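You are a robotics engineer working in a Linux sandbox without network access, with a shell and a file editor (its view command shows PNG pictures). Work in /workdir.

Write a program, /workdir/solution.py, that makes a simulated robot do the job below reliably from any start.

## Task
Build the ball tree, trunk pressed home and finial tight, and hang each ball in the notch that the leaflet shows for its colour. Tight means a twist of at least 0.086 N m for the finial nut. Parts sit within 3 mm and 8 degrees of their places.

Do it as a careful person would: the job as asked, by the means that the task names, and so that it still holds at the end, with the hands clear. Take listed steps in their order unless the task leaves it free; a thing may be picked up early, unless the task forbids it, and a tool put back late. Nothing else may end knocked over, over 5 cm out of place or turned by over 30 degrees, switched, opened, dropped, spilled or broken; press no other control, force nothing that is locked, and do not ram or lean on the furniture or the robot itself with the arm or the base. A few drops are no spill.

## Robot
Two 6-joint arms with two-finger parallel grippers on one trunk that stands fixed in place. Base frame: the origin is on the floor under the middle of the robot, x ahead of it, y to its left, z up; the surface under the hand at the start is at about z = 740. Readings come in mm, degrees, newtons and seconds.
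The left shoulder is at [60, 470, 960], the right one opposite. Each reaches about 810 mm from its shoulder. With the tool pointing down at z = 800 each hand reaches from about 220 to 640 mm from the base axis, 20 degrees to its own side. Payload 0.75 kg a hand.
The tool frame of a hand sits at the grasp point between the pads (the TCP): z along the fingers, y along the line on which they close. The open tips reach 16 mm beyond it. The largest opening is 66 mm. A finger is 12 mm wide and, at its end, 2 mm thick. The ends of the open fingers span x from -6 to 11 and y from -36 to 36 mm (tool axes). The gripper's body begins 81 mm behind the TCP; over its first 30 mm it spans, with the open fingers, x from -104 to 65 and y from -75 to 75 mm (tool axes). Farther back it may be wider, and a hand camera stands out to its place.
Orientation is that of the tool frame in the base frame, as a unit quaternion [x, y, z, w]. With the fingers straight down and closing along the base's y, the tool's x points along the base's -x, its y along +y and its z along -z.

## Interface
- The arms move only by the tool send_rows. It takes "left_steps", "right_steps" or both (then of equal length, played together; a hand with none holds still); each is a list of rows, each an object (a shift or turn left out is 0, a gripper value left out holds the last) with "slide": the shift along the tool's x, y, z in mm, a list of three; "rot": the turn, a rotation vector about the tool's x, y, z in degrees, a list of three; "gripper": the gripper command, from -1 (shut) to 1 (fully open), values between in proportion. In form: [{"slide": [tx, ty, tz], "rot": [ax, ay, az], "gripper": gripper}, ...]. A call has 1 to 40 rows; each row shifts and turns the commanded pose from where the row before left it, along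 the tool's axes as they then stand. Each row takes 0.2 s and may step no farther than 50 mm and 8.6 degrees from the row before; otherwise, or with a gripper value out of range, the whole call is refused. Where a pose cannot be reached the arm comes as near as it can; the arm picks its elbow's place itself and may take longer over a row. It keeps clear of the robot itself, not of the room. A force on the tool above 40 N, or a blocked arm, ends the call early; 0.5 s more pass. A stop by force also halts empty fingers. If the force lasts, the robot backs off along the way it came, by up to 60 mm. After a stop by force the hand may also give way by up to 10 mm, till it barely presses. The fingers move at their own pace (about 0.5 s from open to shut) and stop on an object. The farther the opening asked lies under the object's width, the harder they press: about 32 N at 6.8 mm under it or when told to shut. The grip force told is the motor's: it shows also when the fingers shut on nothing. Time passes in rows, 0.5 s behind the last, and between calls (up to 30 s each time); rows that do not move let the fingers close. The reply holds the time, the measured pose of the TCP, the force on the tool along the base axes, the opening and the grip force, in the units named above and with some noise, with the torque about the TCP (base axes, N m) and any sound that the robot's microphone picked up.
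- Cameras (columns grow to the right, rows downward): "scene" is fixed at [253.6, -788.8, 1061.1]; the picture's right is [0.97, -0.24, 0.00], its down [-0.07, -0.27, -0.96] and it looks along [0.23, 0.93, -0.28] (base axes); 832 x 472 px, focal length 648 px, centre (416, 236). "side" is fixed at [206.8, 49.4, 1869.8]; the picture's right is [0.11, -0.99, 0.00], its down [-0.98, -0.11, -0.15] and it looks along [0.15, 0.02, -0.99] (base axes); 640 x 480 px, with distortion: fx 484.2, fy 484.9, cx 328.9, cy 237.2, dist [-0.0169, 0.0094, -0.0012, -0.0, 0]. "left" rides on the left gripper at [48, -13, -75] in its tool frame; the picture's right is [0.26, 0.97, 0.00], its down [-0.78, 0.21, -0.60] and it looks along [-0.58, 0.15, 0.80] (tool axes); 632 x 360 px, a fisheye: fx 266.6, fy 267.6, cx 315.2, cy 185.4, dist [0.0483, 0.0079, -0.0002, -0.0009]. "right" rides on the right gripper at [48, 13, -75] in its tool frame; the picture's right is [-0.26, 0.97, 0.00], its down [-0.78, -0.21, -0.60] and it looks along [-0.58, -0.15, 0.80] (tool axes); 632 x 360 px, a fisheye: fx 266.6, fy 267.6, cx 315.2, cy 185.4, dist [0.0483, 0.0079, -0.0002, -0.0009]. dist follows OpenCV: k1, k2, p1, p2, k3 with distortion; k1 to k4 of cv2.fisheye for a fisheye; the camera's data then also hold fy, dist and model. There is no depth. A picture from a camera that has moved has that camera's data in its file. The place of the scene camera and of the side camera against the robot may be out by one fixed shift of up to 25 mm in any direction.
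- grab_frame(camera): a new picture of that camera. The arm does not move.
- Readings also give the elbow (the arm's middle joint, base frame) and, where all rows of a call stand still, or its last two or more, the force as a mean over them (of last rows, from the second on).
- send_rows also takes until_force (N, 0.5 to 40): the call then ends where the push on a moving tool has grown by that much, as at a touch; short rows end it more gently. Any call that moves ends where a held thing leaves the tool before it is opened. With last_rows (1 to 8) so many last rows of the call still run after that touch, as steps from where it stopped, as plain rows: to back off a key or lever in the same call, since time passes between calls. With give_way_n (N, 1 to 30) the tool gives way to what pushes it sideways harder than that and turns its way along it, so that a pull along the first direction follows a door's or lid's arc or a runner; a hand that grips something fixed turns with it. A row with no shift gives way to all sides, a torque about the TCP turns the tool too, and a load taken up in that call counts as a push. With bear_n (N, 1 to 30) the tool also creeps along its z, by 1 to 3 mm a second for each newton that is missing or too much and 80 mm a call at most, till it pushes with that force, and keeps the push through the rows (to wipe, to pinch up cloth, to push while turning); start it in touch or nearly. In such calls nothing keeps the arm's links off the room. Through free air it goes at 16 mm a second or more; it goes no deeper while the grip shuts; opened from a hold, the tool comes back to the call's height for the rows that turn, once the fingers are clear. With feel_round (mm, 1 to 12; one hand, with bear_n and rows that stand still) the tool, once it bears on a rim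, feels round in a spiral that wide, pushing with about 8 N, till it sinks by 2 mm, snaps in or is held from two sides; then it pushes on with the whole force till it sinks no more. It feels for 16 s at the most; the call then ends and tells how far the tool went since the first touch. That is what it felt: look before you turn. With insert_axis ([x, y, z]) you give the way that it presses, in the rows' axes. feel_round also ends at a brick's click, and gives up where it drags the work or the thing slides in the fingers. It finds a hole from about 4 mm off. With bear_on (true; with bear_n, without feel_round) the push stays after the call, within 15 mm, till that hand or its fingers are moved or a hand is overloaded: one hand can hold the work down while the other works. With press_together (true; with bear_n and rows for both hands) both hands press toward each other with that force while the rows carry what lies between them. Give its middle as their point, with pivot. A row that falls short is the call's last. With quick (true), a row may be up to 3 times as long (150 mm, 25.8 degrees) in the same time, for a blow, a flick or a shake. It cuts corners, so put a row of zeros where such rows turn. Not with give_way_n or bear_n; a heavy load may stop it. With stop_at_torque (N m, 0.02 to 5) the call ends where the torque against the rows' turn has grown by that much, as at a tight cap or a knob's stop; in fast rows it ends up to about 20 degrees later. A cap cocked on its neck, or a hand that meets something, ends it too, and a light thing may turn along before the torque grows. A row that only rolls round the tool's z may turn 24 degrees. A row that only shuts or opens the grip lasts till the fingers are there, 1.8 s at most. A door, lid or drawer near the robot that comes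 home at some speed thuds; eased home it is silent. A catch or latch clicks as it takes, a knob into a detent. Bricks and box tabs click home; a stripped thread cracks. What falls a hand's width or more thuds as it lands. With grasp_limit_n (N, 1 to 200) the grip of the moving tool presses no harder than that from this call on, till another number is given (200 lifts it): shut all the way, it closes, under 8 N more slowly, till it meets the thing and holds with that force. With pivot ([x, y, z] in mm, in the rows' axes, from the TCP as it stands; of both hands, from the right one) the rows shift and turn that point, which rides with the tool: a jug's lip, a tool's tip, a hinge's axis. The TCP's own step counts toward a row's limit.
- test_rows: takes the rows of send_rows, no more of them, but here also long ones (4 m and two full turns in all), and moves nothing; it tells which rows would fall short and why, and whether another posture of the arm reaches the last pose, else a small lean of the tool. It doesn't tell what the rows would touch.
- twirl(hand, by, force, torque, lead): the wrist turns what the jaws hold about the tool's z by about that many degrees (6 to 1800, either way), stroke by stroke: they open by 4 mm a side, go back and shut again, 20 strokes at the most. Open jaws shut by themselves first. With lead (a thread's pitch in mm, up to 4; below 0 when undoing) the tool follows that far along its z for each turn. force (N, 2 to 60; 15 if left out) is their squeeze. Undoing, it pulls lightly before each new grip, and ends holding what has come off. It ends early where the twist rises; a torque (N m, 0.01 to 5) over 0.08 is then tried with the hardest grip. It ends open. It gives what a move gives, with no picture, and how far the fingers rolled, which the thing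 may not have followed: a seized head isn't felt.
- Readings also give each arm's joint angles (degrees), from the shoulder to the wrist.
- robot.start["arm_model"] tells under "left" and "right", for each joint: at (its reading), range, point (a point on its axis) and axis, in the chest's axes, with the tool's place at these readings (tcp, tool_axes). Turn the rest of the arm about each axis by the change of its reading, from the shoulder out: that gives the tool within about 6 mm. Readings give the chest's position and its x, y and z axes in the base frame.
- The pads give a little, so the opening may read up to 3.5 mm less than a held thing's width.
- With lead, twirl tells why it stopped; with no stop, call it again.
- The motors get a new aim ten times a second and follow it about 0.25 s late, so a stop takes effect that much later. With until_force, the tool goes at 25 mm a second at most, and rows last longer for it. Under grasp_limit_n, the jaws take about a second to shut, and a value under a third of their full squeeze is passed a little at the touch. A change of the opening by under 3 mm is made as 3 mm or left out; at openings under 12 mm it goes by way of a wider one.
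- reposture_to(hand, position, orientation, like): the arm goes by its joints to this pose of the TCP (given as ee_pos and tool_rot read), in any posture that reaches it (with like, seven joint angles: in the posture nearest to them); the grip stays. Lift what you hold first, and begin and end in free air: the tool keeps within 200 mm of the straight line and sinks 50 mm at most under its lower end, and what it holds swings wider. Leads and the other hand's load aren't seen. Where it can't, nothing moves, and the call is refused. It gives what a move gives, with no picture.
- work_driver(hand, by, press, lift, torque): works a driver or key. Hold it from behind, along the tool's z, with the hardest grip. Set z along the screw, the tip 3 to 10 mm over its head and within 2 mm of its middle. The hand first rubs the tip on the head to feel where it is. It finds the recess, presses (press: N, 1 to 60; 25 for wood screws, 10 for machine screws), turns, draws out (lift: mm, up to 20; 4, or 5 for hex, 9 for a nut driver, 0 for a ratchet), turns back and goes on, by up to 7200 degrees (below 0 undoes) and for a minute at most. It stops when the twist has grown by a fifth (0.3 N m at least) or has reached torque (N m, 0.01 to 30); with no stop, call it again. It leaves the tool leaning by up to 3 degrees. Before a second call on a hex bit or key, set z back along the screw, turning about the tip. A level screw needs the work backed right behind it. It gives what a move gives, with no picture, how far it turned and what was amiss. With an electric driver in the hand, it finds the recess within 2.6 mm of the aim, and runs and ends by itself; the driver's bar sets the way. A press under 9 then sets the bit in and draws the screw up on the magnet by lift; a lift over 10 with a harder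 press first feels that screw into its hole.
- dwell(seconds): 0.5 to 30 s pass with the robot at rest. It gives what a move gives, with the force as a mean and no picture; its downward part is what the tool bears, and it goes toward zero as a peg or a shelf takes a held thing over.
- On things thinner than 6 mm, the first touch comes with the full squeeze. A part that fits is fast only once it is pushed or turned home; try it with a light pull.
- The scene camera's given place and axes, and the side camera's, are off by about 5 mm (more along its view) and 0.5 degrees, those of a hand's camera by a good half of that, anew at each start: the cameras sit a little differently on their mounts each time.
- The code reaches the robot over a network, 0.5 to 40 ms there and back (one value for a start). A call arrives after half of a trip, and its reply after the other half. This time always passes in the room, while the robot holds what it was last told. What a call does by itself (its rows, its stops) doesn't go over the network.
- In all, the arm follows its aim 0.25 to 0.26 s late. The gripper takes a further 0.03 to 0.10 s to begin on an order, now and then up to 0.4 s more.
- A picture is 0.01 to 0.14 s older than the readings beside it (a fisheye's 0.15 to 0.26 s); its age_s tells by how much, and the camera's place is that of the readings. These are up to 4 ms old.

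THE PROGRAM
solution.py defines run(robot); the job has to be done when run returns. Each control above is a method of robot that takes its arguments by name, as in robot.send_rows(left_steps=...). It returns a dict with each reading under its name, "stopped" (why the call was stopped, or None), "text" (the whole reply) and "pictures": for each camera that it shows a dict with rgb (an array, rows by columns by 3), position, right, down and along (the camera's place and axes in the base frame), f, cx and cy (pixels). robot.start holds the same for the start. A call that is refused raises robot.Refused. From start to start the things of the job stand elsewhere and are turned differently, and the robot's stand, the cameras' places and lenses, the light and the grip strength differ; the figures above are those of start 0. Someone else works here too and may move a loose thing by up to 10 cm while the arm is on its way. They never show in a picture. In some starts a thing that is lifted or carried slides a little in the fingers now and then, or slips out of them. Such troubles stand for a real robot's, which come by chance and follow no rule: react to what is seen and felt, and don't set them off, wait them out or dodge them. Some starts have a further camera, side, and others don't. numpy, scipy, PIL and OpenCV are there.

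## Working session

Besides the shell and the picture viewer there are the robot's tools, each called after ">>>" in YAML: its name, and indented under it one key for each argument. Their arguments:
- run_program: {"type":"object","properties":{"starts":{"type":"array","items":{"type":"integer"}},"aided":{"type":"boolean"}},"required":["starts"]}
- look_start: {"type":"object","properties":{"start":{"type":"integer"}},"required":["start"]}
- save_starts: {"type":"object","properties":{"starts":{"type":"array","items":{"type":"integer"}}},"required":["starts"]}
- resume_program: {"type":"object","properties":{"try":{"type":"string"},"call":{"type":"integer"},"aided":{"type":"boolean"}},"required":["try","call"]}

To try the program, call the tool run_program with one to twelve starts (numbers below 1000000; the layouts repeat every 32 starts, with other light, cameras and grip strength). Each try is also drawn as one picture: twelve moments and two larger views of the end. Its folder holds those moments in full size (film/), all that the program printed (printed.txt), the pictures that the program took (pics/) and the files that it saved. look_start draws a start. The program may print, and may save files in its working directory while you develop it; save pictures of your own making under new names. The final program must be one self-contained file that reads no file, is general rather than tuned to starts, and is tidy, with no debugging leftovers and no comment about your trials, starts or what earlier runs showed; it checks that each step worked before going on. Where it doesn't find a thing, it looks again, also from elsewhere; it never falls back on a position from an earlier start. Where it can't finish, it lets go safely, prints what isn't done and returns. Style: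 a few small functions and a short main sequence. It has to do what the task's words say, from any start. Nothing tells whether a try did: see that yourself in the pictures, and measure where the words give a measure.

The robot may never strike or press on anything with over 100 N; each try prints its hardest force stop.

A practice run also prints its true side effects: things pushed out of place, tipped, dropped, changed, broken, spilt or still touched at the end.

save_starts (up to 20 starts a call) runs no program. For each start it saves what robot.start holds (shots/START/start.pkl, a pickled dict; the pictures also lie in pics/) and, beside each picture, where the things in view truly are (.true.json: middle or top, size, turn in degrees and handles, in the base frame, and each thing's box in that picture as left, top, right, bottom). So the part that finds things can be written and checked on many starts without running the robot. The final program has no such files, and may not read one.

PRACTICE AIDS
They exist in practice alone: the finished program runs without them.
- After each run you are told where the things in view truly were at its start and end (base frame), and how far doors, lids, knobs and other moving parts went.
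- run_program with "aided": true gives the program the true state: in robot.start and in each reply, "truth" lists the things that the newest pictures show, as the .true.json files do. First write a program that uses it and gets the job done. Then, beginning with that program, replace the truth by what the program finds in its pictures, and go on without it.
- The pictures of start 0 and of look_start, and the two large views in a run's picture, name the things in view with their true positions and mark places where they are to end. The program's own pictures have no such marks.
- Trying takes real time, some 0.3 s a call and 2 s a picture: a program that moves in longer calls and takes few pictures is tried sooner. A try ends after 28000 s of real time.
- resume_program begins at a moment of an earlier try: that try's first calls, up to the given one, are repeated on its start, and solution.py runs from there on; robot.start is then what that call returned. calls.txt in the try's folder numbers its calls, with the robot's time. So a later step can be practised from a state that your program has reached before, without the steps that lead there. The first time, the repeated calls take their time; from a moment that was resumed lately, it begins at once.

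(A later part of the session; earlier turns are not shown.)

>>> run_program:
  starts: [62,37,45,55,32,35,36,41]
  aided: true

```text
start 62: the program ran to its end; ended at 2681 s after 1867 calls; force stops 0; side effects: none; picture: runs/042_start62/film.png
truly, at the start (base frame, mm): tree base middle [498.0, 283.0, 754.0], turned -78.0 degrees; notched arm middle [453.0, 401.0, 747.0], turned -1.0 degrees; green bead middle [456.0, 703.0, 756.0], turned -161.0 degrees; red ball middle [461.0, 114.0, 782.0], turned 28.0 degrees; red ball middle [626.0, -78.0, 782.0], turned -22.0 degrees; cream ball middle [592.0, -206.0, 782.0], turned 153.0 degrees; cream ball middle [391.0, -155.0, 782.0], turned 151.0 degrees; notched arm middle [425.0, 455.0, 747.0], turned 0.0 degrees; green bead middle [419.0, 557.0, 756.0], turned -4.0 degrees; blue ball middle [302.0, 160.0, 782.0], turned -50.0 degrees; blue ball middle [487.0, -184.0, 782.0], turned -84.0 degrees; yellow ball middle [566.0, 80.0, 782.0], turned -173.0 degrees; yellow ball middle [309.0, 52.0, 782.0], turned 51.0 degrees; tree trunk middle [555.0, 544.0, 856.0], turned -116.0 degrees; finial nut middle [331.0, 263.0, 753.0], turned -80.0 degrees; ball board middle [420.0, -60.0, 750.0], turned -90.0 degrees
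truly, at the end (base frame, mm): tree base middle [415.0, 490.0, 754.0], turned -35.0 degrees; notched arm middle [415.0, 489.0, 871.0], turned 54.0 degrees; green bead middle [414.0, 489.0, 940.0], turned 144.0 degrees; red ball middle [373.0, 434.0, 833.0], turned 55.0 degrees; red ball middle [456.0, 545.0, 833.0], turned 57.0 degrees; cream ball middle [485.0, 588.0, 833.0], turned -126.0 degrees; cream ball middle [344.0, 390.0, 833.0], turned -126.0 degrees; notched arm middle [414.0, 489.0, 917.0], turned -36.0 degrees; green bead middle [415.0, 489.0, 894.0], turned -36.0 degrees; blue ball middle [358.0, 532.0, 879.0], turned -36.0 degrees; blue ball middle [470.0, 448.0, 879.0], turned 144.0 degrees; yellow ball middle [512.0, 418.0, 879.0], turned -37.0 degrees; yellow ball middle [316.0, 561.0, 879.0], turned 143.0 degrees; tree trunk middle [415.0, 490.0, 858.0], turned -125.0 degrees; finial nut middle [415.0, 490.0, 973.0], turned -97.0 degrees; trunk block middle [554.0, 544.0, 753.0], turned -116.0 degrees
The tree is built and all balls hang.

start 37: the program ran to its end; ended at 2611 s after 1740 calls; force stops 0; side effects: none; picture: runs/042_start37/film.png
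truly, at the start (base frame, mm): tree base middle [452.0, 286.0, 754.0], turned 103.0 degrees; notched arm middle [632.0, 495.0, 747.0], turned -87.0 degrees; green bead middle [373.0, 551.0, 756.0], turned 66.0 degrees; red ball middle [287.0, 361.0, 782.0], turned -50.0 degrees; red ball middle [613.0, 286.0, 782.0], turned -139.0 degrees; cream ball middle [516.0, -145.0, 782.0], turned -10.0 degrees; cream ball middle [440.0, -153.0, 782.0], turned 136.0 degrees; notched arm middle [455.0, 711.0, 747.0], turned 171.0 degrees; green bead middle [486.0, 512.0, 756.0], turned -101.0 degrees; blue ball middle [629.0, -63.0, 757.0], turned -14.0 degrees; blue ball middle [467.0, 125.0, 782.0], turned 124.0 degrees; yellow ball middle [313.0, -134.0, 759.0], turned 177.0 degrees; yellow ball middle [365.0, 153.0, 782.0], turned -111.0 degrees; tree trunk middle [495.0, 615.0, 856.0], turned -90.0 degrees; finial nut middle [322.0, 429.0, 753.0], turned 89.0 degrees; ball board middle [412.0, -1.0, 750.0], turned -91.0 degrees
truly, at the end (base frame, mm): tree base middle [480.0, 473.0, 754.0], turned 59.0 degrees; notched arm middle [481.0, 473.0, 871.0], turned 61.0 degrees; green bead middle [481.0, 472.0, 940.0], turned -121.0 degrees; red ball middle [446.0, 411.0, 833.0], turned -116.0 degrees; red ball middle [514.0, 534.0, 833.0], turned 61.0 degrees; cream ball middle [540.0, 578.0, 833.0], turned 61.0 degrees; cream ball middle [421.0, 367.0, 833.0], turned -117.0 degrees; notched arm middle [481.0, 472.0, 917.0], turned -30.0 degrees; green bead middle [481.0, 473.0, 894.0], turned 60.0 degrees; blue ball middle [540.0, 437.0, 879.0], turned -31.0 degrees; blue ball middle [421.0, 508.0, 879.0], turned 149.0 degrees; yellow ball middle [585.0, 412.0,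 879.0], turned -30.0 degrees; yellow ball middle [376.0, 534.0, 879.0], turned -30.0 degrees; tree trunk middle [480.0, 473.0, 858.0], turned 151.0 degrees; finial nut middle [480.0, 473.0, 973.0], turned -96.0 degrees; trunk block middle [494.0, 615.0, 753.0], turned -90.0 degrees
The tree is built and all balls hang.

start 45: the program ran to its end; ended at 2671 s after 1804 calls; force stops 0; side effects: none; picture: runs/042_start45/film.png
truly, at the start (base frame, mm): tree base middle [409.0, 212.0, 754.0], turned -64.0 degrees; notched arm middle [429.0, 371.0, 747.0], turned 179.0 degrees; green bead middle [407.0, 612.0, 756.0], turned 13.0 degrees; red ball middle [625.0, -61.0, 756.0], turned 180.0 degrees; red ball middle [469.0, -182.0, 782.0], turned 172.0 degrees; cream ball middle [596.0, 224.0, 782.0], turned -75.0 degrees; cream ball middle [301.0, -200.0, 757.0], turned -103.0 degrees; notched arm middle [417.0, 449.0, 747.0], turned 4.0 degrees; green bead middle [331.0, 683.0, 756.0], turned -9.0 degrees; blue ball middle [603.0, -154.0, 782.0], turned -18.0 degrees; blue ball middle [385.0, -182.0, 782.0], turned -85.0 degrees; yellow ball middle [305.0, 45.0, 782.0], turned -6.0 degrees; yellow ball middle [522.0, 39.0, 782.0], turned 137.0 degrees; tree trunk middle [566.0, 599.0, 856.0], turned -53.0 degrees; finial nut middle [406.0, 514.0, 753.0], turned -33.0 degrees; ball board middle [420.0, -60.0, 750.0], turned -90.0 degrees
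truly, at the end (base frame, mm): tree base middle [408.0, 340.0, 754.0], turned -52.0 degrees; notched arm middle [408.0, 340.0, 871.0], turned -144.0 degrees; green bead middle [408.0, 340.0, 894.0], turned -51.0 degrees; red ball middle [464.0, 381.0, 833.0], turned -144.0 degrees; red ball middle [352.0, 299.0, 833.0], turned 36.0 degrees; cream ball middle [505.0, 413.0, 833.0], turned -144.0 degrees; cream ball middle [311.0, 268.0, 833.0], turned 36.0 degrees; notched arm middle [408.0, 340.0, 917.0], turned -52.0 degrees; green bead middle [408.0, 340.0, 940.0], turned -52.0 degrees; blue ball middle [451.0, 286.0, 879.0], turned -52.0 degrees; blue ball middle [364.0, 395.0, 879.0], turned -52.0 degrees; yellow ball middle [482.0, 245.0, 879.0], turned -52.0 degrees; yellow ball middle [333.0, 436.0, 879.0], turned 127.0 degrees; tree trunk middle [408.0, 340.0, 858.0], turned -51.0 degrees; finial nut middle [408.0, 340.0, 973.0], turned 46.0 degrees; trunk block middle [566.0, 599.0, 753.0], turned -53.0 degrees
The tree is built and all balls hang.

start 55: the program ran to its end; ended at 2918 s after 1988 calls; force stops 0; side effects: none; picture: runs/042_start55/film.png
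truly, at the start (base frame, mm): tree base middle [472.0, 110.0, 754.0], turned -48.0 degrees; notched arm middle [444.0, 279.0, 747.0], turned -6.0 degrees; green bead middle [248.0, 509.0, 756.0], turned -131.0 degrees; red ball middle [325.0, 101.0, 782.0], turned 122.0 degrees; red ball middle [535.0, -240.0, 782.0], turned -2.0 degrees; cream ball middle [308.0, -286.0, 756.0], turned -101.0 degrees; cream ball middle [477.0, -28.0, 782.0], turned -84.0 degrees; notched arm middle [347.0, 349.0, 747.0], turned 2.0 degrees; green bead middle [272.0, 433.0, 756.0], turned 95.0 degrees; blue ball middle [434.0, -291.0, 759.0], turned 179.0 degrees; blue ball middle [222.0, -272.0, 759.0], turned 176.0 degrees; yellow ball middle [545.0, -79.0, 782.0], turned 3.0 degrees; yellow ball middle [250.0, 72.0, 782.0], turned -114.0 degrees; tree trunk middle [385.0, 449.0, 856.0], turned -114.0 degrees; finial nut middle [434.0, 591.0, 753.0], turned 46.0 degrees; ball board middle [349.0, -148.0, 750.0], turned -94.0 degrees
truly, at the end (base frame, mm): tree base middle [445.0, 309.0, 754.0], turned -53.0 degrees; notched arm middle [445.0, 308.0, 871.0], turned 36.0 degrees; green bead middle [445.0, 308.0, 940.0], turned -145.0 degrees; red ball middle [502.0, 350.0, 833.0], turned -144.0 degrees; red ball middle [390.0, 267.0, 833.0], turned -143.0 degrees; cream ball middle [347.0, 238.0, 833.0], turned -145.0 degrees; cream ball middle [543.0, 379.0, 833.0], turned -146.0 degrees; notched arm middle [445.0, 308.0, 917.0], turned -56.0 degrees; green bead middle [445.0, 308.0, 894.0], turned 35.0 degrees; blue ball middle [406.0, 367.0, 879.0], turned 124.0 degrees; blue ball middle [484.0, 251.0, 879.0], turned -56.0 degrees; yellow ball middle [513.0, 208.0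, 879.0], turned -57.0 degrees; yellow ball middle [377.0, 409.0, 879.0], turned -55.0 degrees; tree trunk middle [445.0, 309.0, 858.0], turned -144.0 degrees; finial nut middle [445.0, 309.0, 973.0], turned 35.0 degrees; trunk block middle [385.0, 449.0, 753.0], turned -113.0 degrees
Trouble: the bead is not where it was.
The tree is built and all balls hang.

start 32: the program ran to its end; ended at 3098 s after 2072 calls; force stops 0; side effects: none; picture: runs/042_start32/film.png
truly, at the start (base frame, mm): tree base middle [445.0, 133.0, 754.0], turned 52.0 degrees; notched arm middle [550.0, 317.0, 747.0], turned -4.0 degrees; green bead middle [358.0, 599.0, 756.0], turned 0.0 degrees; red ball middle [347.0, -317.0, 759.0], turned -9.0 degrees; red ball middle [592.0, -234.0, 782.0], turned 126.0 degrees; cream ball middle [530.0, 30.0, 758.0], turned 6.0 degrees; cream ball middle [318.0, -234.0, 757.0], turned -145.0 degrees; notched arm middle [493.0, 376.0, 747.0], turned 0.0 degrees; green bead middle [443.0, 467.0, 756.0], turned 140.0 degrees; blue ball middle [443.0, -19.0, 782.0], turned -77.0 degrees; blue ball middle [606.0, 5.0, 782.0], turned 157.0 degrees; yellow ball middle [722.0, 119.0, 782.0], turned -9.0 degrees; yellow ball middle [643.0, -120.0, 782.0], turned -139.0 degrees; tree trunk middle [582.0, 536.0, 856.0], turned -104.0 degrees; finial nut middle [337.0, 286.0, 753.0], turned -167.0 degrees; ball board middle [463.0, -112.0, 750.0], turned -92.0 degrees
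truly, at the end (base frame, mm): tree base middle [428.0, 291.0, 754.0], turned 127.0 degrees; notched arm middle [429.0, 291.0, 871.0], turned 36.0 degrees; green bead middle [429.0, 291.0, 940.0], turned -56.0 degrees; red ball middle [485.0, 331.0, 833.0], turned -144.0 degrees; red ball middle [372.0, 252.0, 833.0], turned -144.0 degrees; cream ball middle [528.0, 361.0, 833.0], turned -145.0 degrees; cream ball middle [330.0, 220.0, 833.0], turned -144.0 degrees; notched arm middle [429.0, 291.0, 917.0], turned -56.0 degrees; green bead middle [429.0, 291.0, 894.0], turned 124.0 degrees; blue ball middle [468.0, 233.0, 879.0], turned -56.0 degrees; blue ball middle [391.0, 349.0, 879.0], turned -55.0 degrees; yellow ball middle [362.0, 392.0, 879.0], turned 123.0 degrees; yellow ball middle [496.0, 191.0, 879.0], turned 123.0 degrees; tree trunk middle [428.0, 291.0, 858.0], turned -55.0 degrees; finial nut middle [428.0, 291.0, 973.0], turned 103.0 degrees; trunk block middle [581.0, 534.0, 753.0], turned -104.0 degrees
The tree is built and all balls hang.

start 35: the program ran to its end; ended at 3246 s after 2076 calls; force stops 0; side effects: none; picture: runs/042_start35/film.png
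truly, at the start (base frame, mm): tree base middle [479.0, 58.0, 754.0], turned -82.0 degrees; notched arm middle [415.0, 213.0, 747.0], turned -1.0 degrees; green bead middle [292.0, 101.0, 756.0], turned -50.0 degrees; red ball middle [361.0, 71.0, 782.0], turned 174.0 degrees; red ball middle [345.0, -34.0, 782.0], turned -37.0 degrees; cream ball middle [543.0, -114.0, 782.0], turned -60.0 degrees; cream ball middle [269.0, -3.0, 782.0], turned 155.0 degrees; notched arm middle [464.0, 288.0, 747.0], turned -178.0 degrees; green bead middle [246.0, 314.0, 756.0], turned -47.0 degrees; blue ball middle [313.0, -428.0, 782.0], turned 131.0 degrees; blue ball middle [396.0, -352.0, 782.0], turned -9.0 degrees; yellow ball middle [535.0, -196.0, 782.0], turned -170.0 degrees; yellow ball middle [462.0, -65.0, 782.0], turned 118.0 degrees; tree trunk middle [370.0, 409.0, 856.0], turned -100.0 degrees; finial nut middle [527.0, 376.0, 753.0], turned -69.0 degrees; ball board middle [370.0, -260.0, 750.0], turned -90.0 degrees
truly, at the end (base frame, mm): tree base middle [415.0, 276.0, 754.0], turned -56.0 degrees; notched arm middle [415.0, 276.0, 871.0], turned 33.0 degrees; green bead middle [415.0, 276.0, 894.0], turned 123.0 degrees; red ball middle [473.0, 314.0, 833.0], turned -146.0 degrees; red ball middle [356.0, 239.0, 833.0], turned 33.0 degrees; cream ball middle [370.0, 409.0, 798.0], turned -145.0 degrees; cream ball middle [200.0, -13.0, 755.0], turned 24.0 degrees; notched arm middle [415.0, 276.0, 917.0], turned 121.0 degrees; green bead middle [415.0, 276.0, 940.0], turned -57.0 degrees; blue ball middle [450.0, 215.0, 879.0], turned -59.0 degrees; blue ball middle [380.0, 337.0, 879.0], turned 121.0 degrees; yellow ball middle [535.0, -196.0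, 782.0], turned -170.0 degrees; yellow ball middle [462.0, -65.0, 782.0], turned 118.0 degrees; tree trunk middle [415.0, 276.0, 858.0], turned -56.0 degrees; finial nut middle [415.0, 276.0, 973.0], turned 101.0 degrees; trunk block middle [369.0, 409.0, 753.0], turned -100.0 degrees
Trouble: the left hand cannot reach there.
Trouble: the finial is not where it was.
Trouble: the fingers missed the blue ball.
Trouble: the fingers missed the blue ball.
Trouble: the right hand was stopped.
Trouble: the fingers missed the blue ball.
Trouble: the right hand was stopped.
Trouble: the cream ball is not where it was.

start 36: the program ran to its end; ended at 2438 s after 1617 calls; force stops 0; side effects: none; picture: runs/042_start36/film.png
truly, at the start (base frame, mm): tree base middle [509.0, 309.0, 754.0], turned -49.0 degrees; notched arm middle [486.0, 457.0, 747.0], turned -2.0 degrees; green bead middle [293.0, 377.0, 756.0], turned 79.0 degrees; red ball middle [405.0, 101.0, 782.0], turned -171.0 degrees; red ball middle [481.0, 123.0, 782.0], turned -135.0 degrees; cream ball middle [625.0, -35.0, 759.0], turned 89.0 degrees; cream ball middle [360.0, -141.0, 782.0], turned -32.0 degrees; notched arm middle [516.0, 507.0, 747.0], turned 2.0 degrees; green bead middle [374.0, 740.0, 756.0], turned -16.0 degrees; blue ball middle [538.0, -117.0, 782.0], turned -157.0 degrees; blue ball middle [564.0, 159.0, 782.0], turned 103.0 degrees; yellow ball middle [464.0, -114.0, 782.0], turned -57.0 degrees; yellow ball middle [386.0, -46.0, 791.0], turned 0.0 degrees; tree trunk middle [452.0, 606.0, 856.0], turned -116.0 degrees; finial nut middle [319.0, 586.0, 753.0], turned 2.0 degrees; ball board middle [420.0, -10.0, 750.0], turned -90.0 degrees
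truly, at the end (base frame, mm): tree base middle [433.0, 369.0, 754.0], turned -51.0 degrees; notched arm middle [433.0, 369.0, 871.0], turned 38.0 degrees; green bead middle [433.0, 369.0, 894.0], turned 128.0 degrees; red ball middle [487.0, 411.0, 833.0], turned -143.0 degrees; red ball middle [379.0, 327.0, 833.0], turned -141.0 degrees; cream ball middle [528.0, 443.0, 833.0], turned 38.0 degrees; cream ball middle [337.0, 295.0, 833.0], turned 38.0 degrees; notched arm middle [433.0, 368.0, 917.0], turned -49.0 degrees; green bead middle [433.0, 368.0, 940.0], turned -53.0 degrees; blue ball middle [479.0, 316.0, 879.0], turned -49.0 degrees; blue ball middle [387.0, 422.0, 879.0], turned 131.0 degrees; yellow ball middle [353.0, 461.0, 879.0], turned -50.0 degrees; yellow ball middle [512.0, 277.0, 879.0], turned -50.0 degrees; tree trunk middle [433.0, 369.0, 858.0], turned -142.0 degrees; finial nut middle [433.0, 369.0, 973.0], turned -150.0 degrees; trunk block middle [453.0, 606.0, 753.0], turned -116.0 degrees
Trouble: the cream ball is in the way.
Trouble: the cream ball is in the way.
The tree is built and all balls hang.

start 41: the program ran to its end; ended at 2786 s after 1812 calls; force stops 0; side effects: none; picture: runs/042_start41/film.png
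truly, at the start (base frame, mm): tree base middle [488.0, 136.0, 754.0], turned 25.0 degrees; notched arm middle [291.0, 174.0, 747.0], turned -97.0 degrees; green bead middle [351.0, 450.0, 756.0], turned -167.0 degrees; red ball middle [358.0, -244.0, 761.0], turned -113.0 degrees; red ball middle [567.0, -77.0, 782.0], turned 77.0 degrees; cream ball middle [404.0, -48.0, 782.0], turned -128.0 degrees; cream ball middle [332.0, -264.0, 782.0], turned -175.0 degrees; notched arm middle [417.0, 362.0, 747.0], turned 4.0 degrees; green bead middle [255.0, 477.0, 756.0], turned -101.0 degrees; blue ball middle [248.0, -299.0, 782.0], turned -104.0 degrees; blue ball middle [475.0, -8.0, 782.0], turned -14.0 degrees; yellow ball middle [318.0, -42.0, 782.0], turned 68.0 degrees; yellow ball middle [557.0, -263.0, 782.0], turned -168.0 degrees; tree trunk middle [462.0, 468.0, 856.0], turned -119.0 degrees; finial nut middle [337.0, 548.0, 753.0], turned -29.0 degrees; ball board middle [370.0, -160.0, 750.0], turned -90.0 degrees
truly, at the end (base frame, mm): tree base middle [403.0, 241.0, 754.0], turned 22.0 degrees; notched arm middle [403.0, 241.0, 871.0], turned -158.0 degrees; green bead middle [403.0, 241.0, 894.0], turned 112.0 degrees; red ball middle [468.0, 266.0, 833.0], turned -158.0 degrees; red ball middle [338.0, 216.0, 833.0], turned -161.0 degrees; cream ball middle [291.0, 196.0, 833.0], turned -159.0 degrees; cream ball middle [516.0, 286.0, 833.0], turned -158.0 degrees; notched arm middle [403.0, 241.0, 917.0], turned -69.0 degrees; green bead middle [403.0, 241.0, 940.0], turned -159.0 degrees; blue ball middle [430.0, 175.0, 879.0], turned 115.0 degrees; blue ball middle [378.0, 305.0, 879.0], turned 111.0 degrees; yellow ball middle [446.0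, 128.0, 879.0], turned 112.0 degrees; yellow ball middle [358.0, 353.0, 879.0], turned -69.0 degrees; tree trunk middle [403.0, 241.0, 858.0], turned -158.0 degrees; finial nut middle [403.0, 241.0, 973.0], turned -125.0 degrees; trunk block middle [462.0, 468.0, 753.0], turned -119.0 degrees
Trouble: the finial is not where it was.
Trouble: the finial is not where it was.
The tree is built and all balls hang.
```

```bash
cd /workdir; rm -rf runs/042*/pics; python3 dev/hung.py 042; for s in 62 37 45 55 32 35 36 41; do echo "$s: $(grep -c notch runs/042_start$s/out.txt) $(grep ' notch ' runs/042_start$s/out.txt | sed -E 's/.*notch ([0-9.]+) held r([-+0-9]+).*roll([-+0-9.]+).*along([-+0-9.]+).* (t[0-9]+)/\1:\3,\4\5/' | tr '\n' ' ')"; done
```

```text
32 -1,-1,+0 y+0(-1) t1(1) | -0,-0,+0 y+0(+0) t0(0) | -1,-2,+0 y-1(-3) t5(5) | -2,-0,+0 y-1(-2) t1(0) | -1,+2,+0 y+0(+2) t1(0) | -1,+1,+0 y+1(+2) t1(0) | -0,+1,+0 y+0(-2) t1(1) | -1,+1,+0 y-1(-1) t1(2)
35 -1,+0,+0 y+1(+0) t0(1) | +0,+1,+0 y+0(+1) t2(2) | -0,+1,+0 y+0(+2) t1(0) | +0,-1,+0 y+0(-1) t2(0)
36 -2,-0,+0 y-1(-4) t1(1) | +1,+1,+0 y+0(+0) t0(0) | -2,-0,+0 y+0(+0) t0(0) | -1,-0,+0 y-1(-2) t1(2) | -2,+0,+0 y+1(+2) t2(1) | -1,+1,+0 y+0(+2) t1(1) | -1,+1,+0 y+0(-4) t3(3) | +1,+1,+0 y-1(+0) t0(0)
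37 -1,+1,+0 y+0(+0) t1(2) | -0,+1,+0 y-1(+0) t1(0) | -2,-1,+0 y+0(+1) t1(0) | -0,+1,+0 y+0(+2) t1(0) | +1,+1,+0 y+3(+4) t0(0) | -1,-1,+0 y-1(+0) t2(2) | -0,+1,+0 y+2(+2) t2(2) | -2,+0,+0 y+0(+0) t0(0)
41 -0,-1,+0 y-3(-1) t2(1) | -1,-0,+0 y+0(-1) t0(0) | -1,-0,+0 y-1(-1) t0(1) | -1,-0,+0 y+1(+2) t6(0) | -0,+1,+0 y+0(-1) t1(2) | +1,+2,+0 y+4(+4) t2(2) | -0,+1,+0 y+0(+0) t0(1) | -1,-2,+0 y+0(+0) t2(1)
45 -1,+0,-0 y+0(-1) t1(1) | -1,+1,+0 y+0(+0) t2(2) | -1,-2,-0 y+0(+1) t2(1) | -2,-0,+0 y+0(+0) t1(1) | -1,-0,-0 y+0(+0) t0(1) | +0,-1,+0 y+0(+1) t1(0) | -1,+1,-0 y+0(-2) t1(0) | -0,+0,+0 y-1(+0) t0(0)
55 -1,-1,+0 y+1(+5) t3(3) | -1,+0,+0 y+0(+0) t0(0) | -1,-0,+0 y-2(-3) t1(0) | -0,+0,+0 y+1(+2) t0(0) | +1,+0,+0 y+0(+0) t0(0) | +1,+1,+0 y+0(+0) t1(1) | -2,+1,+0 y-1(-1) t1(0) | -1,+0,+0 y-1(+0) t0(0)
62 -1,+2,+0 y+1(+4) t2(2) | -1,-0,+0 y+0(-1) t0(0) | -1,+2,+0 y+0(+0) t1(1) | -0,+1,+0 y-1(+0) t1(0) | -1,-0,+0 y+3(+0) t2(2) | +1,+2,+0 y+0(+0) t2(3) | -0,-1,+0 y+0(+0) t3(3) | -1,+0,+0 y-1(-1) t1(1)
62: 10 0.49:+2.4,-0.1t4 0.50:+1.1,-0.5t2 0.67:+1.7,-0.0t2 0.66:+1.7,-0.3t3 0.63:+0.7,-0.2t0 0.48:-1.7,+0.7t3 0.65:-0.0,-0.0t1 0.43:-3.0,-0.8t3 0.43:-0.7,-0.1t1 0.51:-0.4,+0.1t1 
37: 11 0.50:+0.2,+0.5t1 0.66:-1.4,+0.6t1 0.67:+0.3,-0.3t1 0.59:+2.1,-0.9t2 0.54:+1.6,-0.6t2 0.76:+0.8,-0.2t1 0.59:+3.2,-0.4t5 0.53:+2.0,+1.4t5 0.58:+0.3,+0.1t2 0.75:+0.2,+0.0t1 0.60:-0.5,-0.4t0 
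45: 14 0.58:-1.6,+1.9t2 0.52:-2.1,+0.2t3 0.55:+1.3,+0.3t1 0.56:+1.3,+0.1t1 0.54:-2.4,-1.1t3 0.55:+4.2,+0.7t5 0.52:-2.9,-1.4t6 0.52:+0.1,+0.7t1 0.69:-1.5,-0.8t2 0.70:+3.0,-0.8t2 0.55:-0.5,-0.2t2 0.76:-0.4,-0.5t1 0.73:-0.8,-0.6t1 0.80:-0.2,+0.2t0 
55: 16 0.60:-1.8,+0.7t2 0.54:-2.5,+0.3t4 0.59:+1.2,+1.1t0 0.52:-3.1,+1.3t5 0.49:-1.2,-0.8t4 0.59:+0.2,+0.5t1 0.64:+1.9,+0.5t2 0.71:-0.3,-0.8t0 0.49:-4.0,+0.2t5 0.51:+0.8,-0.4t1 0.72:+2.1,-0.1t2 0.66:+1.0,+0.3t1 0.48:-2.8,+0.2t5 0.40:+4.5,-0.4t7 0.65:+1.1,-0.5t0 0.72:-0.1,+0.1t0 
32: 16 0.61:+1.5,-1.3t2 0.53:-4.2,+0.9t5 0.51:+3.0,+0.7t5 0.60:+0.6,+0.3t1 0.56:+0.5,-0.4t0 0.70:+0.2,+0.5t1 0.68:-0.1,-0.5t0 0.57:-2.7,+0.1t3 0.52:-1.1,-0.7t5 0.45:-2.0,+1.3t5 0.62:+1.8,-0.5t1 0.42:+3.1,+1.2t5 0.64:-0.8,+1.0t1 0.55:-1.9,-0.3t2 0.59:+1.3,-1.0t2 0.53:+0.1,+0.0t1 
35: 7 0.56:+0.3,-0.1t0 0.56:+2.1,-0.3t3 0.60:-0.0,+0.7t1 0.67:+1.7,-0.6t2 0.58:+3.7,+0.3t4 0.52:+2.5,+1.0t3 0.43:+0.0,+0.3t2 
36: 11 0.57:+3.3,-0.5t4 0.60:+1.1,-0.9t2 0.57:-0.9,-0.4t1 0.56:+0.5,+1.2t0 0.60:-0.3,-0.2t1 0.67:-0.0,-0.7t0 0.70:-2.5,-0.4t3 0.49:+2.9,-0.5t5 0.64:+1.6,-0.3t3 0.64:-0.0,+0.2t1 0.80:+0.3,+0.3t0 
41: 14 0.57:-1.6,-0.3t3 0.64:+1.3,-0.1t2 0.56:-2.7,-1.2t3 0.58:+1.5,-0.8t2 0.55:+0.6,-0.5t0 0.48:-5.9,+1.6t7 0.28:-3.3,+3.0t12 0.79:-0.3,+0.2t0 0.61:-0.8,-0.1t0 0.64:-1.8,-0.2t1 0.53:-3.6,+0.5t4 0.49:-1.0,-0.2t6 0.70:-2.5,-0.8t4 0.68:-0.9,-0.1t2 
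```

```bash
cd /workdir; grep -n ">>\|STOP\|PICK\|PUT\|LOOK\|BRING\|MOVED" runs/042_start35/out.txt | cut -c1-150 | sed -n 14,200p
```

```text
119:[435 688s]  PUT arm left HUB_GRIPS cost32 lean37>37 to base [538.5  85.3 917.2] x-93 z(-133>0)
154:[532 789s] >> Trouble: the left hand cannot reach there.
155:[532 789s]  PUT arm left HUB_GRIPS cost96 lean33>33 to base [541.8  79.5 911.6] x-91 z(-68>2)
173:[579 861s]  PICK base left HALF_TREE_GRIPS cost115 lean32>32 to table [465. 220. 768.] x25 z(0>0)
178:[596 891s]  PUT base left HALF_TREE_GRIPS cost72 lean31>30 to table [465. 220. 768.] x25 z(0>0)
189:[630 945s]  PICK finial left NUT_GRIPS cost15 lean0>0 to table [540.  460.  754.2] x-26 z(154>98)
194:[644 969s]  PUT finial left NUT_GRIPS cost17 lean1>1 to table [540. 460. 754.] x-26 z(155>97)
200:[670 1005s]  PICK finial left NUT_GRIPS cost65 lean45>37 to table [450. 490. 754.] x120 z(120>16)
205:[686 1032s]  PUT finial left NUT_GRIPS cost40 lean44>37 to table [450. 490. 754.] x-30 z(-30>16)
211:[716 1091s] BRING bead cpu134
214:[722 1105s]  PICK bead left BEAD_GRIPS cost12 lean7>7 to base [463.5 221.8 940.6] x110 z(-164>0)
219:[743 1135s]  PUT bead left BEAD_GRIPS cost9 lean5>6 to base [463.5 221.8 940.6] x20 z(-164>0)
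233:[783 1184s] BRING finial cpu147
235:[789 1199s] >> Trouble: the finial is not where it was.
236:[790 1201s] LOOK AGAIN
266:[872 1382s]  PICK finial left NUT_TOP_GRIPS cost6 lean0>0 to base [463.9 221.1 975.2] x170 z(-161>0)
271:[887 1411s]  PUT finial left NUT_TOP_GRIPS cost5 lean4>2 to base [463.9 221.1 975.2] x-40 z(-161>0)
304:[1137 1752s]  PICK base left TREE_GRIPS cost21 lean0>0 to table [420. 265. 768.] x30 z(0>0)
309:[1154 1778s]  PUT base left TREE_GRIPS cost18 lean1>1 to table [420. 265. 768.] x30 z(0>0)
317:[1179 1810s] BRING red ball cpu206
321:[1185 1826s]  PICK red ball left RING_GRIPS cost19 lean14>15 to arm [356.4 231.8 858.7] x32 z(-127>0)
326:[1202 1847s]  PUT red ball left RING_GRIPS cost12 lean15>14 to arm [475.7 305.1 859.3] x-148 z(-127>0)
342:[1250 1911s] BRING red ball cpu217
346:[1256 1929s]  PICK red ball left RING_GRIPS cost22 lean15>15 to arm [356.1 233.  858.9] x-148 z(-125>0)
351:[1275 1954s]  PUT red ball left RING_GRIPS cost15 lean18>15 to arm [356.1 233.  858.9] x-148 z(-125>0)
368:[1339 2027s] BRING blue ball cpu230
372:[1346 2053s]  PICK blue ball right RING_GRIPS cost192 lean46>67 to arm [450.5 207.  905.1] x-61 z(-150>30)
375:[1358 2076s] >> Trouble: the fingers missed the blue ball.
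379:[1366 2089s]  PICK blue ball right SPHERE_GRIPS cost36 lean4>4 to table [ 464.4 -430.1  748.3] x-25 z(-68>108)
382:[1377 2115s] >> Trouble: the fingers missed the blue ball.
383:[1379 2119s] STOP stopped in row 3 (right hand): the held thing left the tool; the commanded pose is now the measured one [-0.6, -0.3, 0.6] [1.0, 
384:[1379 2119s] >> Trouble: the right hand was stopped.
388:[1387 2132s]  PICK blue ball right SPHERE_GRIPS cost37 lean3>3 to table [ 478.3 -556.5  750.9] x28 z(-43>104)
393:[1408 2169s]  PUT blue ball right SPHERE_GRIPS cost20 lean2>3 to table [ 428.8 -497.2  749.3] x-165 z(123>103)
400:[1432 2201s]  PICK blue ball right SPHERE_GRIPS cost138 lean43>62 to table [300.  70. 809.] x-120 z(0>0)
405:[1450 2234s]  PUT blue ball right SPHERE_GRIPS cost102 lean42>63 to table [300.  70. 809.] x-120 z(0>0)
444:[1560 2372s]  PICK blue ball left RING_GRIPS cost8 lean0>0 to arm [382.4 329.2 905.7] x-61 z(-94>0)
449:[1575 2396s]  PUT blue ball left RING_GRIPS cost9 lean1>0 to arm [382.4 329.2 905.7] x-61 z(-94>0)
465:[1624 2460s] BRING blue ball cpu267
469:[1631 2482s]  PICK blue ball right RING_GRIPS cost195 lean46>67 to arm [450.  207.5 905.2] x-60 z(-150>30)
472:[1642 2504s] >> Trouble: the fingers missed the blue ball.
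476:[1650 2516s]  PICK blue ball right SPHERE_GRIPS cost331 lean32>71 to board [ 262.6 -282.7  817.5] x-89 z(134>13)
481:[1665 2549s]  PUT blue ball right SPHERE_GRIPS cost34 lean30>29 to table [ 431.  -406.8  745.9] x113 z(120>107)
488:[1689 2579s]  PICK blue ball right SPHERE_GRIPS cost205 lean49>45 to board [ 340.6 -223.7  816.3] x121 z(-55>14)
493:[1706 2611s]  PUT blue ball right SPHERE_GRIPS cost163 lean49>45 to board [ 340.6 -223.7  816.3] x121 z(-55>14)
504:[1741 2657s]  PICK blue ball right RING_GRIPS cost182 lean37>67 to arm [450.  207.5 905.2] x120 z(-150>30)
509:[1756 2682s]  PUT blue ball right RING_GRIPS cost71 lean36>46 to table [360.  40. 809.] x45 z(0>0)
516:[1784 2727s]  PICK blue ball left RING_GRIPS cost20 lean1>0 to arm [450.  207.5 905.2] x-60 z(-139>0)
521:[1800 2747s]  PUT blue ball left RING_GRIPS cost19 lean2>3 to arm [450.  207.5 905.2] x-60 z(-139>0)
539:[1871 2828s] BRING cream ball cpu300
543:[1878 2856s]  PICK cream ball right RING_GRIPS cost65 lean41>42 to arm [312.3 205.1 858.2] x-149 z(-130>0)
548:[1895 2884s]  PUT cream ball right RING_GRIPS cost40 lean41>43 to arm [312.3 205.1 858.2] x-149 z(-130>0)
549:[1897 2901s] STOP stopped in row 24 (right hand): the held thing left the tool; the commanded pose is now the measured one [0.6, 0.3, -0.7] [1.0, 
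550:[1897 2901s] >> Trouble: the right hand was stopped.
551:[1900 2906s] LOOK AGAIN
572:[1979 3084s]  PICK cream ball left SPHERE_GRIPS cost32 lean3>3 to table [505.1 478.6 754.4] x-117 z(152>99)
577:[1992 3109s]  PUT cream ball left SPHERE_GRIPS cost16 lean3>7 to table [504.8 478.1 754. ] x-116 z(153>99)
584:[2021 3150s]  PICK cream ball left SPHERE_GRIPS cost70 lean45>40 to block [369.4 401.5 825.7] x-71 z(-163>5)
589:[2037 3175s]  PUT cream ball left SPHERE_GRIPS cost42 lean44>42 to block [374.7 399.8 825.7] x34 z(-59>5)
600:[2071 3235s]  PICK cream ball left RING_GRIPS cost41 lean23>37 to arm [520.  332.  859.4] x-148 z(-147>0)
602:[2074 3239s] >> Trouble: the cream ball is not where it was.
```

```bash
cd /workdir; for s in 32 41; do grep -A6 " notch " runs/042_start$s/out.txt | grep "notch\|entry\|examined" | cut -c1-140 | sed -n 1,60p | grep -B3 -A3 "t[5-9]$\|t1[0-9]$"; echo; done
```

```text
[1128 1690s]    notch 0.61 held r+0 p-0 side+0.09 -> roll+1.5 pitch+0.0 yaw+2 along-1.3 side-0.34 dz-0.5 t2
[1135 1703s]    entry 0.62 [-1.7 -0.  -0.1]
[1135 1703s]   examined red ball true-6-6-1 y-144 t2
[1254 1884s]    notch 0.53 held r+0 p-0 side-0.02 -> roll-4.2 pitch-0.4 yaw-1 along+0.9 side+0.97 dz-0.6 t5
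[1268 1897s]    notch 0.51 held r-5 p+0 side-0.11 -> roll+3.0 pitch-0.2 yaw+1 along+0.7 side-0.69 dz+0.4 t5
[1279 1908s]    notch 0.60 held r+3 p-0 side+0.02 -> roll+0.6 pitch-0.2 yaw+0 along+0.3 side-0.12 dz+0.5 t1
[1286 1923s]    entry 0.65 [-0.2  0.6  0.8]
[1286 1923s]   examined red ball true-5-6+0 y-145 t1
--
[1536 2282s]    entry 0.58 [-0.3  0.3  1.1]
[1536 2282s]   examined blue ball true-6-6-1 y-57 t0
[1652 2454s]    notch 0.57 held r-0 p+0 side-0.07 -> roll-2.7 pitch+0.3 yaw-0 along+0.1 side+0.65 dz+1.3 t3
[1661 2463s]    notch 0.52 held r-3 p+1 side-0.03 -> roll-1.1 pitch+1.0 yaw-1 along-0.7 side+0.27 dz+1.1 t5
[1668 2477s]    entry 0.57 [0.2 0.9 0.9]
[1668 2477s]   examined cream ball true-6-6+0 y-146 t5
[1787 2654s]    notch 0.45 held r-1 p+0 side-0.00 -> roll-2.0 pitch+0.5 yaw+0 along+1.3 side+0.45 dz-1.4 t5
[1801 2668s]    notch 0.62 held r-3 p+1 side-0.12 -> roll+1.8 pitch+0.3 yaw-2 along-0.5 side-0.44 dz-0.0 t1
[1813 2679s]    notch 0.42 held r+2 p+0 side+0.10 -> roll+3.1 pitch-0.4 yaw-4 along+1.2 side-0.71 dz+1.0 t5
[1822 2688s]    notch 0.64 held r+3 p-0 side-0.02 -> roll-0.8 pitch-0.0 yaw-0 along+1.0 side+0.17 dz+0.3 t1
[1829 2700s]    entry 0.60 [-0.1 -1.1  0.2]
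[1829 2700s]   examined cream ball true-5-6-2 y-144 t1

[1377 2120s]    notch 0.55 held r-0 p-0 side-0.03 -> roll+0.6 pitch+0.3 yaw-1 along-0.5 side-0.15 dz+0.0 t0
[1384 2132s]    entry 0.64 [ 0.1 -0.2  0.3]
[1384 2132s]   examined blue ball true-4+2-0 y111 t0
[1450 2235s]    notch 0.48 held r-10 p+13 side-0.73 -> roll-5.9 pitch-1.2 yaw-2 along+1.6 side+1.35 dz+0.4 t7
[1466 2251s]    notch 0.28 held r-6 p-1 side-0.11 -> roll-3.3 pitch-1.4 yaw-4 along+3.0 side+0.77 dz+0.8 t12
[1474 2274s]    entry 0.62 [ 1.3 -0.1  0.8]
[1474 2274s]   examined blue ball true-2+2-1 y116 t2
[1525 2357s]    notch 0.79 held r-0 p+0 side-0.03 -> roll-0.3 pitch+0.0 yaw+0 along+0.2 side+0.08 dz+0.8 t0
--
[1600 2469s]   examined cream ball true-2+1-0 y-159 t0
[1650 2535s]    notch 0.64 held r-0 p-1 side+0.00 -> roll-1.8 pitch+0.7 yaw+1 along-0.2 side+0.40 dz-0.2 t1
[1666 2551s]    notch 0.53 held r-2 p+1 side+0.02 -> roll-3.6 pitch+1.2 yaw+1 along+0.5 side+0.81 dz-1.5 t4
[1680 2565s]    notch 0.49 held r-3 p+2 side+0.09 -> roll-1.0 pitch+0.2 yaw+2 along-0.2 side+0.23 dz-0.1 t6
[1687 2577s]    entry 0.64 [-0.6  0.5  0.7]
[1687 2577s]   examined yellow ball true-4+2-1 y112 t6
[1789 2740s]    notch 0.70 held r-0 p-0 side-0.07 -> roll-2.5 pitch+0.3 yaw-1 along-0.8 side+0.59 dz-0.1 t4
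[1797 2749s]    notch 0.68 held r-3 p-0 side-0.10 -> roll-0.9 pitch+0.4 yaw-0 along-0.1 side+0.16 dz-0.1 t2
[1804 2760s]    entry 0.60 [-0.8 -0.   0.5]
```

```bash
cd /workdir; for r in 148,156 205,240 368,400 465,482 589,606; do sed -n ${r}p runs/042_start35/out.txt | cut -c1-150; echo; done
```

```text
[523 782s]    CAUGHT true+3+12+2 y94 t3 true+2+14+3 y-94 t0
[526 784s]    load 0.82 max0.91/2 [ 0.  -0.  -0.1] 0.1deg w25.0 true+2+12+2 y90 t3
[529 786s]    load 0.82 max0.95/2 [-0. -0.  0.] 0.2deg w25.0 true+2+12+2 y89 t3
[532 789s]    load 0.74 max0.83/2 [-0.   0.   0.1] 0.2deg w25.0 true+2+11+2 y89 t3
[532 789s]    sight base 0.47/0.4 0.94/0.2 [ 0.5 -0.5 -2. ] 1.5deg 
[532 789s]    aimed 0.29/48 [ 5.8 -1.7 -2. ] yaw-1.0 dy +3 +1
[532 789s] >> Trouble: the left hand cannot reach there.
[532 789s]  PUT arm left HUB_GRIPS cost96 lean33>33 to base [541.8  79.5 911.6] x-91 z(-68>2)
[536 794s]    load 0.77 max0.90/2 [-0. -0. -0.] 0.2deg w25.0 true+3+11+2 y89 t3

[686 1032s]  PUT finial left NUT_GRIPS cost40 lean44>37 to table [450. 490. 754.] x-30 z(-30>16)
[690 1054s]    load 0.98 max0.98/2 [ 0.2 -0.  -0.1] 0.5deg w25.6 true-5+8-1 y162 t17
[699 1064s]    creep [ 0.1 -0.9 -0.5] n5 [-3.8 -1.7  3.3] 
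[706 1071s]    creep [3.1 0.7 3.7] n7 [-1.2  0.4 -4. ] STUCK
[716 1091s]    locate finial 1.00 [452.2 492.8 755.4] x1 z(-117>1)
[716 1091s]   examined finial true-5+8-2 y161 t0
[716 1091s] BRING bead cpu134
[722 1105s]    locate bead 0.94 [247.1 309.4 756. ] x45 z(-123>1)
[722 1105s]   examined bead true-1+5+0 y-47 t0
[722 1105s]  PICK bead left BEAD_GRIPS cost12 lean7>7 to base [463.5 221.8 940.6] x110 z(-164>0)
[726 1118s]    sight bead 0.83/1.0 0.83/1.0 [0.1 0.1 0.2] 2.3deg 
[733 1126s]    creep [-2.2  0.8 -0.4] n6 [-3.   1.6  2.4] 
[743 1135s]    load 0.76 max0.76/16 [-0.1  0.1 -0.1] 0.3deg w38.3 true-1+5-1 y-46 t1
[743 1135s]   picked true-1+5-1 y-46 t1
[743 1135s]  PUT bead left BEAD_GRIPS cost9 lean5>6 to base [463.5 221.8 940.6] x20 z(-164>0)
[747 1144s]    load 0.71 max0.91/2 [-0.  -0.   0.1] 0.2deg w38.3 true+0+9+0 y-69 t1
[750 1147s]    load 0.76 max0.97/2 [ 0. -0. -0.] 0.2deg w38.3 true+1+9-0 y-70 t1
[753 1150s]    load 0.73 max0.94/2 [ 0. -0. -0.] 0.1deg w38.3 true-1+9+0 y-69 t1
[753 1150s]    sight base 0.61/0.7 0.85/0.7 [-0.  -0.2 -0.7] 0.2deg 
[753 1150s]    aimed 0.39/73 [ 0.2 -0.6 -0.7] yaw2.5 dy -2 +1 +2
[758 1156s]    creep [-0.4  0.2 -0.7] n3 [ 6.1 -4.7  2.5] 
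[769 1164s]    creep [-0.1 -0.2 -0.2] n11 [ 1.4 -0.4  2.6] 
[773 1168s]    creep [ 0.   0.2 -0.6] n4 [ 4.4 -1.8  5.8] 
[783 1184s]    locate base 0.45 [464.1 222.  767.6] x60 z(-119>0)
[783 1184s]    sight base 0.68/0.8 0.75/0.6 [0. 0. 0.] 0.0deg 
[783 1184s]    found base [0.  0.2 0.5] 2.1deg true-0+8-0 y-66 t0
[783 1184s]    entry 0.88 [-0.2  0.2 -0.2]
[783 1184s]   examined bead true-0+8-0 y-66 t0
[783 1184s] BRING finial cpu147
[789 1199s]    locate finial 0.00 [452.2 492.8 755.4] x0 z(0>0)
[789 1199s] >> Trouble: the finial is not where it was.
[790 1201s] LOOK AGAIN
[865 1344s]    locate base 0.57 [465.  221.1 768.1] x36 z(-39>0)
[865 1344s]    sight base 0.67/0.8 0.84/0.9 [-0.  0.  0.] 0.0deg 
[865 1344s]    found base [ 0.5 -0.4 -0.2] 0.1deg true-1+9-0 y-66 t0
[865 1344s]    locate block 0.92 [372.7 402.1 766.7] x79 z(-127>1)

[1339 2027s] BRING blue ball cpu230
[1346 2053s]    locate blue ball 0.67 [ 398.8 -342.5  808.2] x172 z(-46>1)
[1346 2053s]    share 0.61
[1346 2053s]   examined blue ball true-3-10+1 y-9 t0
[1346 2053s]  PICK blue ball right RING_GRIPS cost192 lean46>67 to arm [450.5 207.  905.1] x-61 z(-150>30)
[1350 2064s]    sight blue ball 0.87/1.0 0.87/1.0 [ 2.2 -0.8 -1.3] 1.8deg 
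[1357 2072s]    creep [ 0.1  0.1 -0.1] n6 [-3.6 -1.6  2.3] 
[1358 2076s] >> Trouble: the fingers missed the blue ball.
[1366 2089s]    locate blue ball 0.61 [ 311.8 -335.8  748.3] x-145 z(172>108)
[1366 2089s]    share 0.71
[1366 2089s]   examined blue ball true-2-9+0 y-148 t109
[1366 2089s]  PICK blue ball right SPHERE_GRIPS cost36 lean4>4 to table [ 464.4 -430.1  748.3] x-25 z(-68>108)
[1369 2105s]    sight blue ball 0.72/0.9 0.72/0.9 [-1.   1.1 -1.6] 1.1deg 
[1376 2113s]    creep [0.  0.3 0.3] n6 [0.6 1.5 2. ] 
[1377 2115s] >> Trouble: the fingers missed the blue ball.
[1379 2119s] STOP stopped in row 3 (right hand): the held thing left the tool; the commanded pose is now the measured one [-0.6, -0.3, 0.6] [1.0, -0.4
[1379 2119s] >> Trouble: the right hand was stopped.
[1387 2132s]    locate blue ball 0.65 [ 312.6 -337.2  750.9] x-122 z(167>104)
[1387 2132s]    share 0.73
[1387 2132s]   examined blue ball true-2-8+0 y-125 t105
[1387 2132s]  PICK blue ball right SPHERE_GRIPS cost37 lean3>3 to table [ 478.3 -556.5  750.9] x28 z(-43>104)
[1391 2151s]    sight blue ball 0.79/1.0 0.79/1.0 [ 0.5 -0.7 -1.6] 2.5deg 
[1398 2159s]    creep [-1.3 -1.1  0. ] n6 [-4.1 -0.5  2.2] 
[1408 2169s]    load 0.72 max0.75/16 [ 0.6  0.9 -1.1] 1.6deg w40.2 true-4-8+1 y-124 t105
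[1408 2169s]   picked true-4-8+1 y-124 t105
[1408 2169s]  PUT blue ball right SPHERE_GRIPS cost20 lean2>3 to table [ 428.8 -497.2  749.3] x-165 z(123>103)
[1411 2175s]    load 0.64 max0.87/2 [ 0.1 -0.   0.2] 0.6deg w40.2 true-8-11+3 y-168 t104
[1418 2183s]    creep [ 0.9  0.1 -0.1] n5 [1.7 0.  1.8] 
[1422 2186s]    creep [-1.8  0.1 -0.2] n4 [-5.9  2.3  3. ] 
[1432 2201s]    locate blue ball 0.74 [ 427.1 -497.5  748.9] x-166 z(124>105)
[1432 2201s]    share 0.78
[1432 2201s]   examined blue ball true-8-11+2 y-167 t104
[1432 2201s]  PICK blue ball right SPHERE_GRIPS cost138 lean43>62 to table [300.  70. 809.] x-120 z(0>0)

[1624 2460s] BRING blue ball cpu267
[1631 2482s]    locate blue ball 0.65 [ 317.9 -420.1  809.5] x135 z(-4>1)
[1631 2482s]    share 0.65
[1631 2482s]   examined blue ball true-5-8-0 y131 t0
[1631 2482s]  PICK blue ball right RING_GRIPS cost195 lean46>67 to arm [450.  207.5 905.2] x-60 z(-150>30)
[1634 2492s]    sight blue ball 0.82/1.0 0.82/1.0 [ 0.5 -1.9 -0.9] 3.7deg 
[1641 2500s]    creep [-0.   0.1  0.5] n6 [0.2 1.2 1.6] 
[1642 2504s] >> Trouble: the fingers missed the blue ball.
[1650 2516s]    locate blue ball 0.65 [ 268.8 -346.4  748. ] x118 z(121>110)
[1650 2516s]    share 0.78
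[1650 2516s]   examined blue ball true-3-7-1 y-68 t110
[1650 2516s]  PICK blue ball right SPHERE_GRIPS cost331 lean32>71 to board [ 262.6 -282.7  817.5] x-89 z(134>13)
[1654 2536s]    sight blue ball 0.80/1.0 0.80/1.0 [ 0.1  0.2 -2.1] 3.0deg 
[1661 2544s]    creep [-0.5 -0.3  0.2] n6 [1.6 1.5 1.7] 
[1665 2549s]    load 0.73 max0.75/16 [-1.3 -0.7  0.8] 1.7deg w39.6 true-3-8+3 y-65 t110
[1665 2549s]   picked true-3-8+3 y-65 t110
[1665 2549s]  PUT blue ball right SPHERE_GRIPS cost34 lean30>29 to table [ 431.  -406.8  745.9] x113 z(120>107)
[1668 2554s]    load 0.73 max0.98/2 [ 0.  0. -0.] 0.3deg w39.6 true-5-12+6 y-64 t109

[2037 3175s]  PUT cream ball left SPHERE_GRIPS cost42 lean44>42 to block [374.7 399.8 825.7] x34 z(-59>5)
[2041 3185s]    load 0.50 max0.75/2 [ 0.5  0.  -0.3] 0.4deg w40.2 true-3+7-1 y-145 t4
[2044 3188s]    load 0.46 max0.86/2 [0.  0.1 0. ] 0.1deg w40.2 true-3+8-0 y-146 t5
[2047 3191s]    load 0.49 max0.87/2 [-0.1 -0.1  0. ] 0.4deg w40.2 true-3+7+0 y-146 t5
[2047 3191s]    sight block 0.91/0.3 0.91/0.3 [-0.6 -0.4  0.3] 0.5deg 
[2047 3191s]    aimed 0.00/0 [-0.5 -0.7  0.3] yaw0.0 dy -3 -1 -1
[2054 3198s]    creep [-1.  -0.2 -0.3] n5 [-3.7 -1.4  3.1] 
[2060 3203s]    creep [-0.8 -0.  -0.2] n6 [-2.7 -0.2  2. ] 
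[2071 3235s]    locate cream ball 0.42 [388.4 381.8 811.6] x38 z(-52>31)
[2071 3235s]    share 0.74
[2071 3235s]   examined cream ball true-10+16+10 y-145 t4
[2071 3235s]  PICK cream ball left RING_GRIPS cost41 lean23>37 to arm [520.  332.  859.4] x-148 z(-147>0)
[2074 3239s]    sight cream ball 0.16/1.0 0.16/1.0 [0. 0. 0.] 0.0deg FAILED
[2074 3239s] >> Trouble: the cream ball is not where it was.
[2074 3239s] STAND_DOWN  cpu347
[2076 3246s] END cpu347
```

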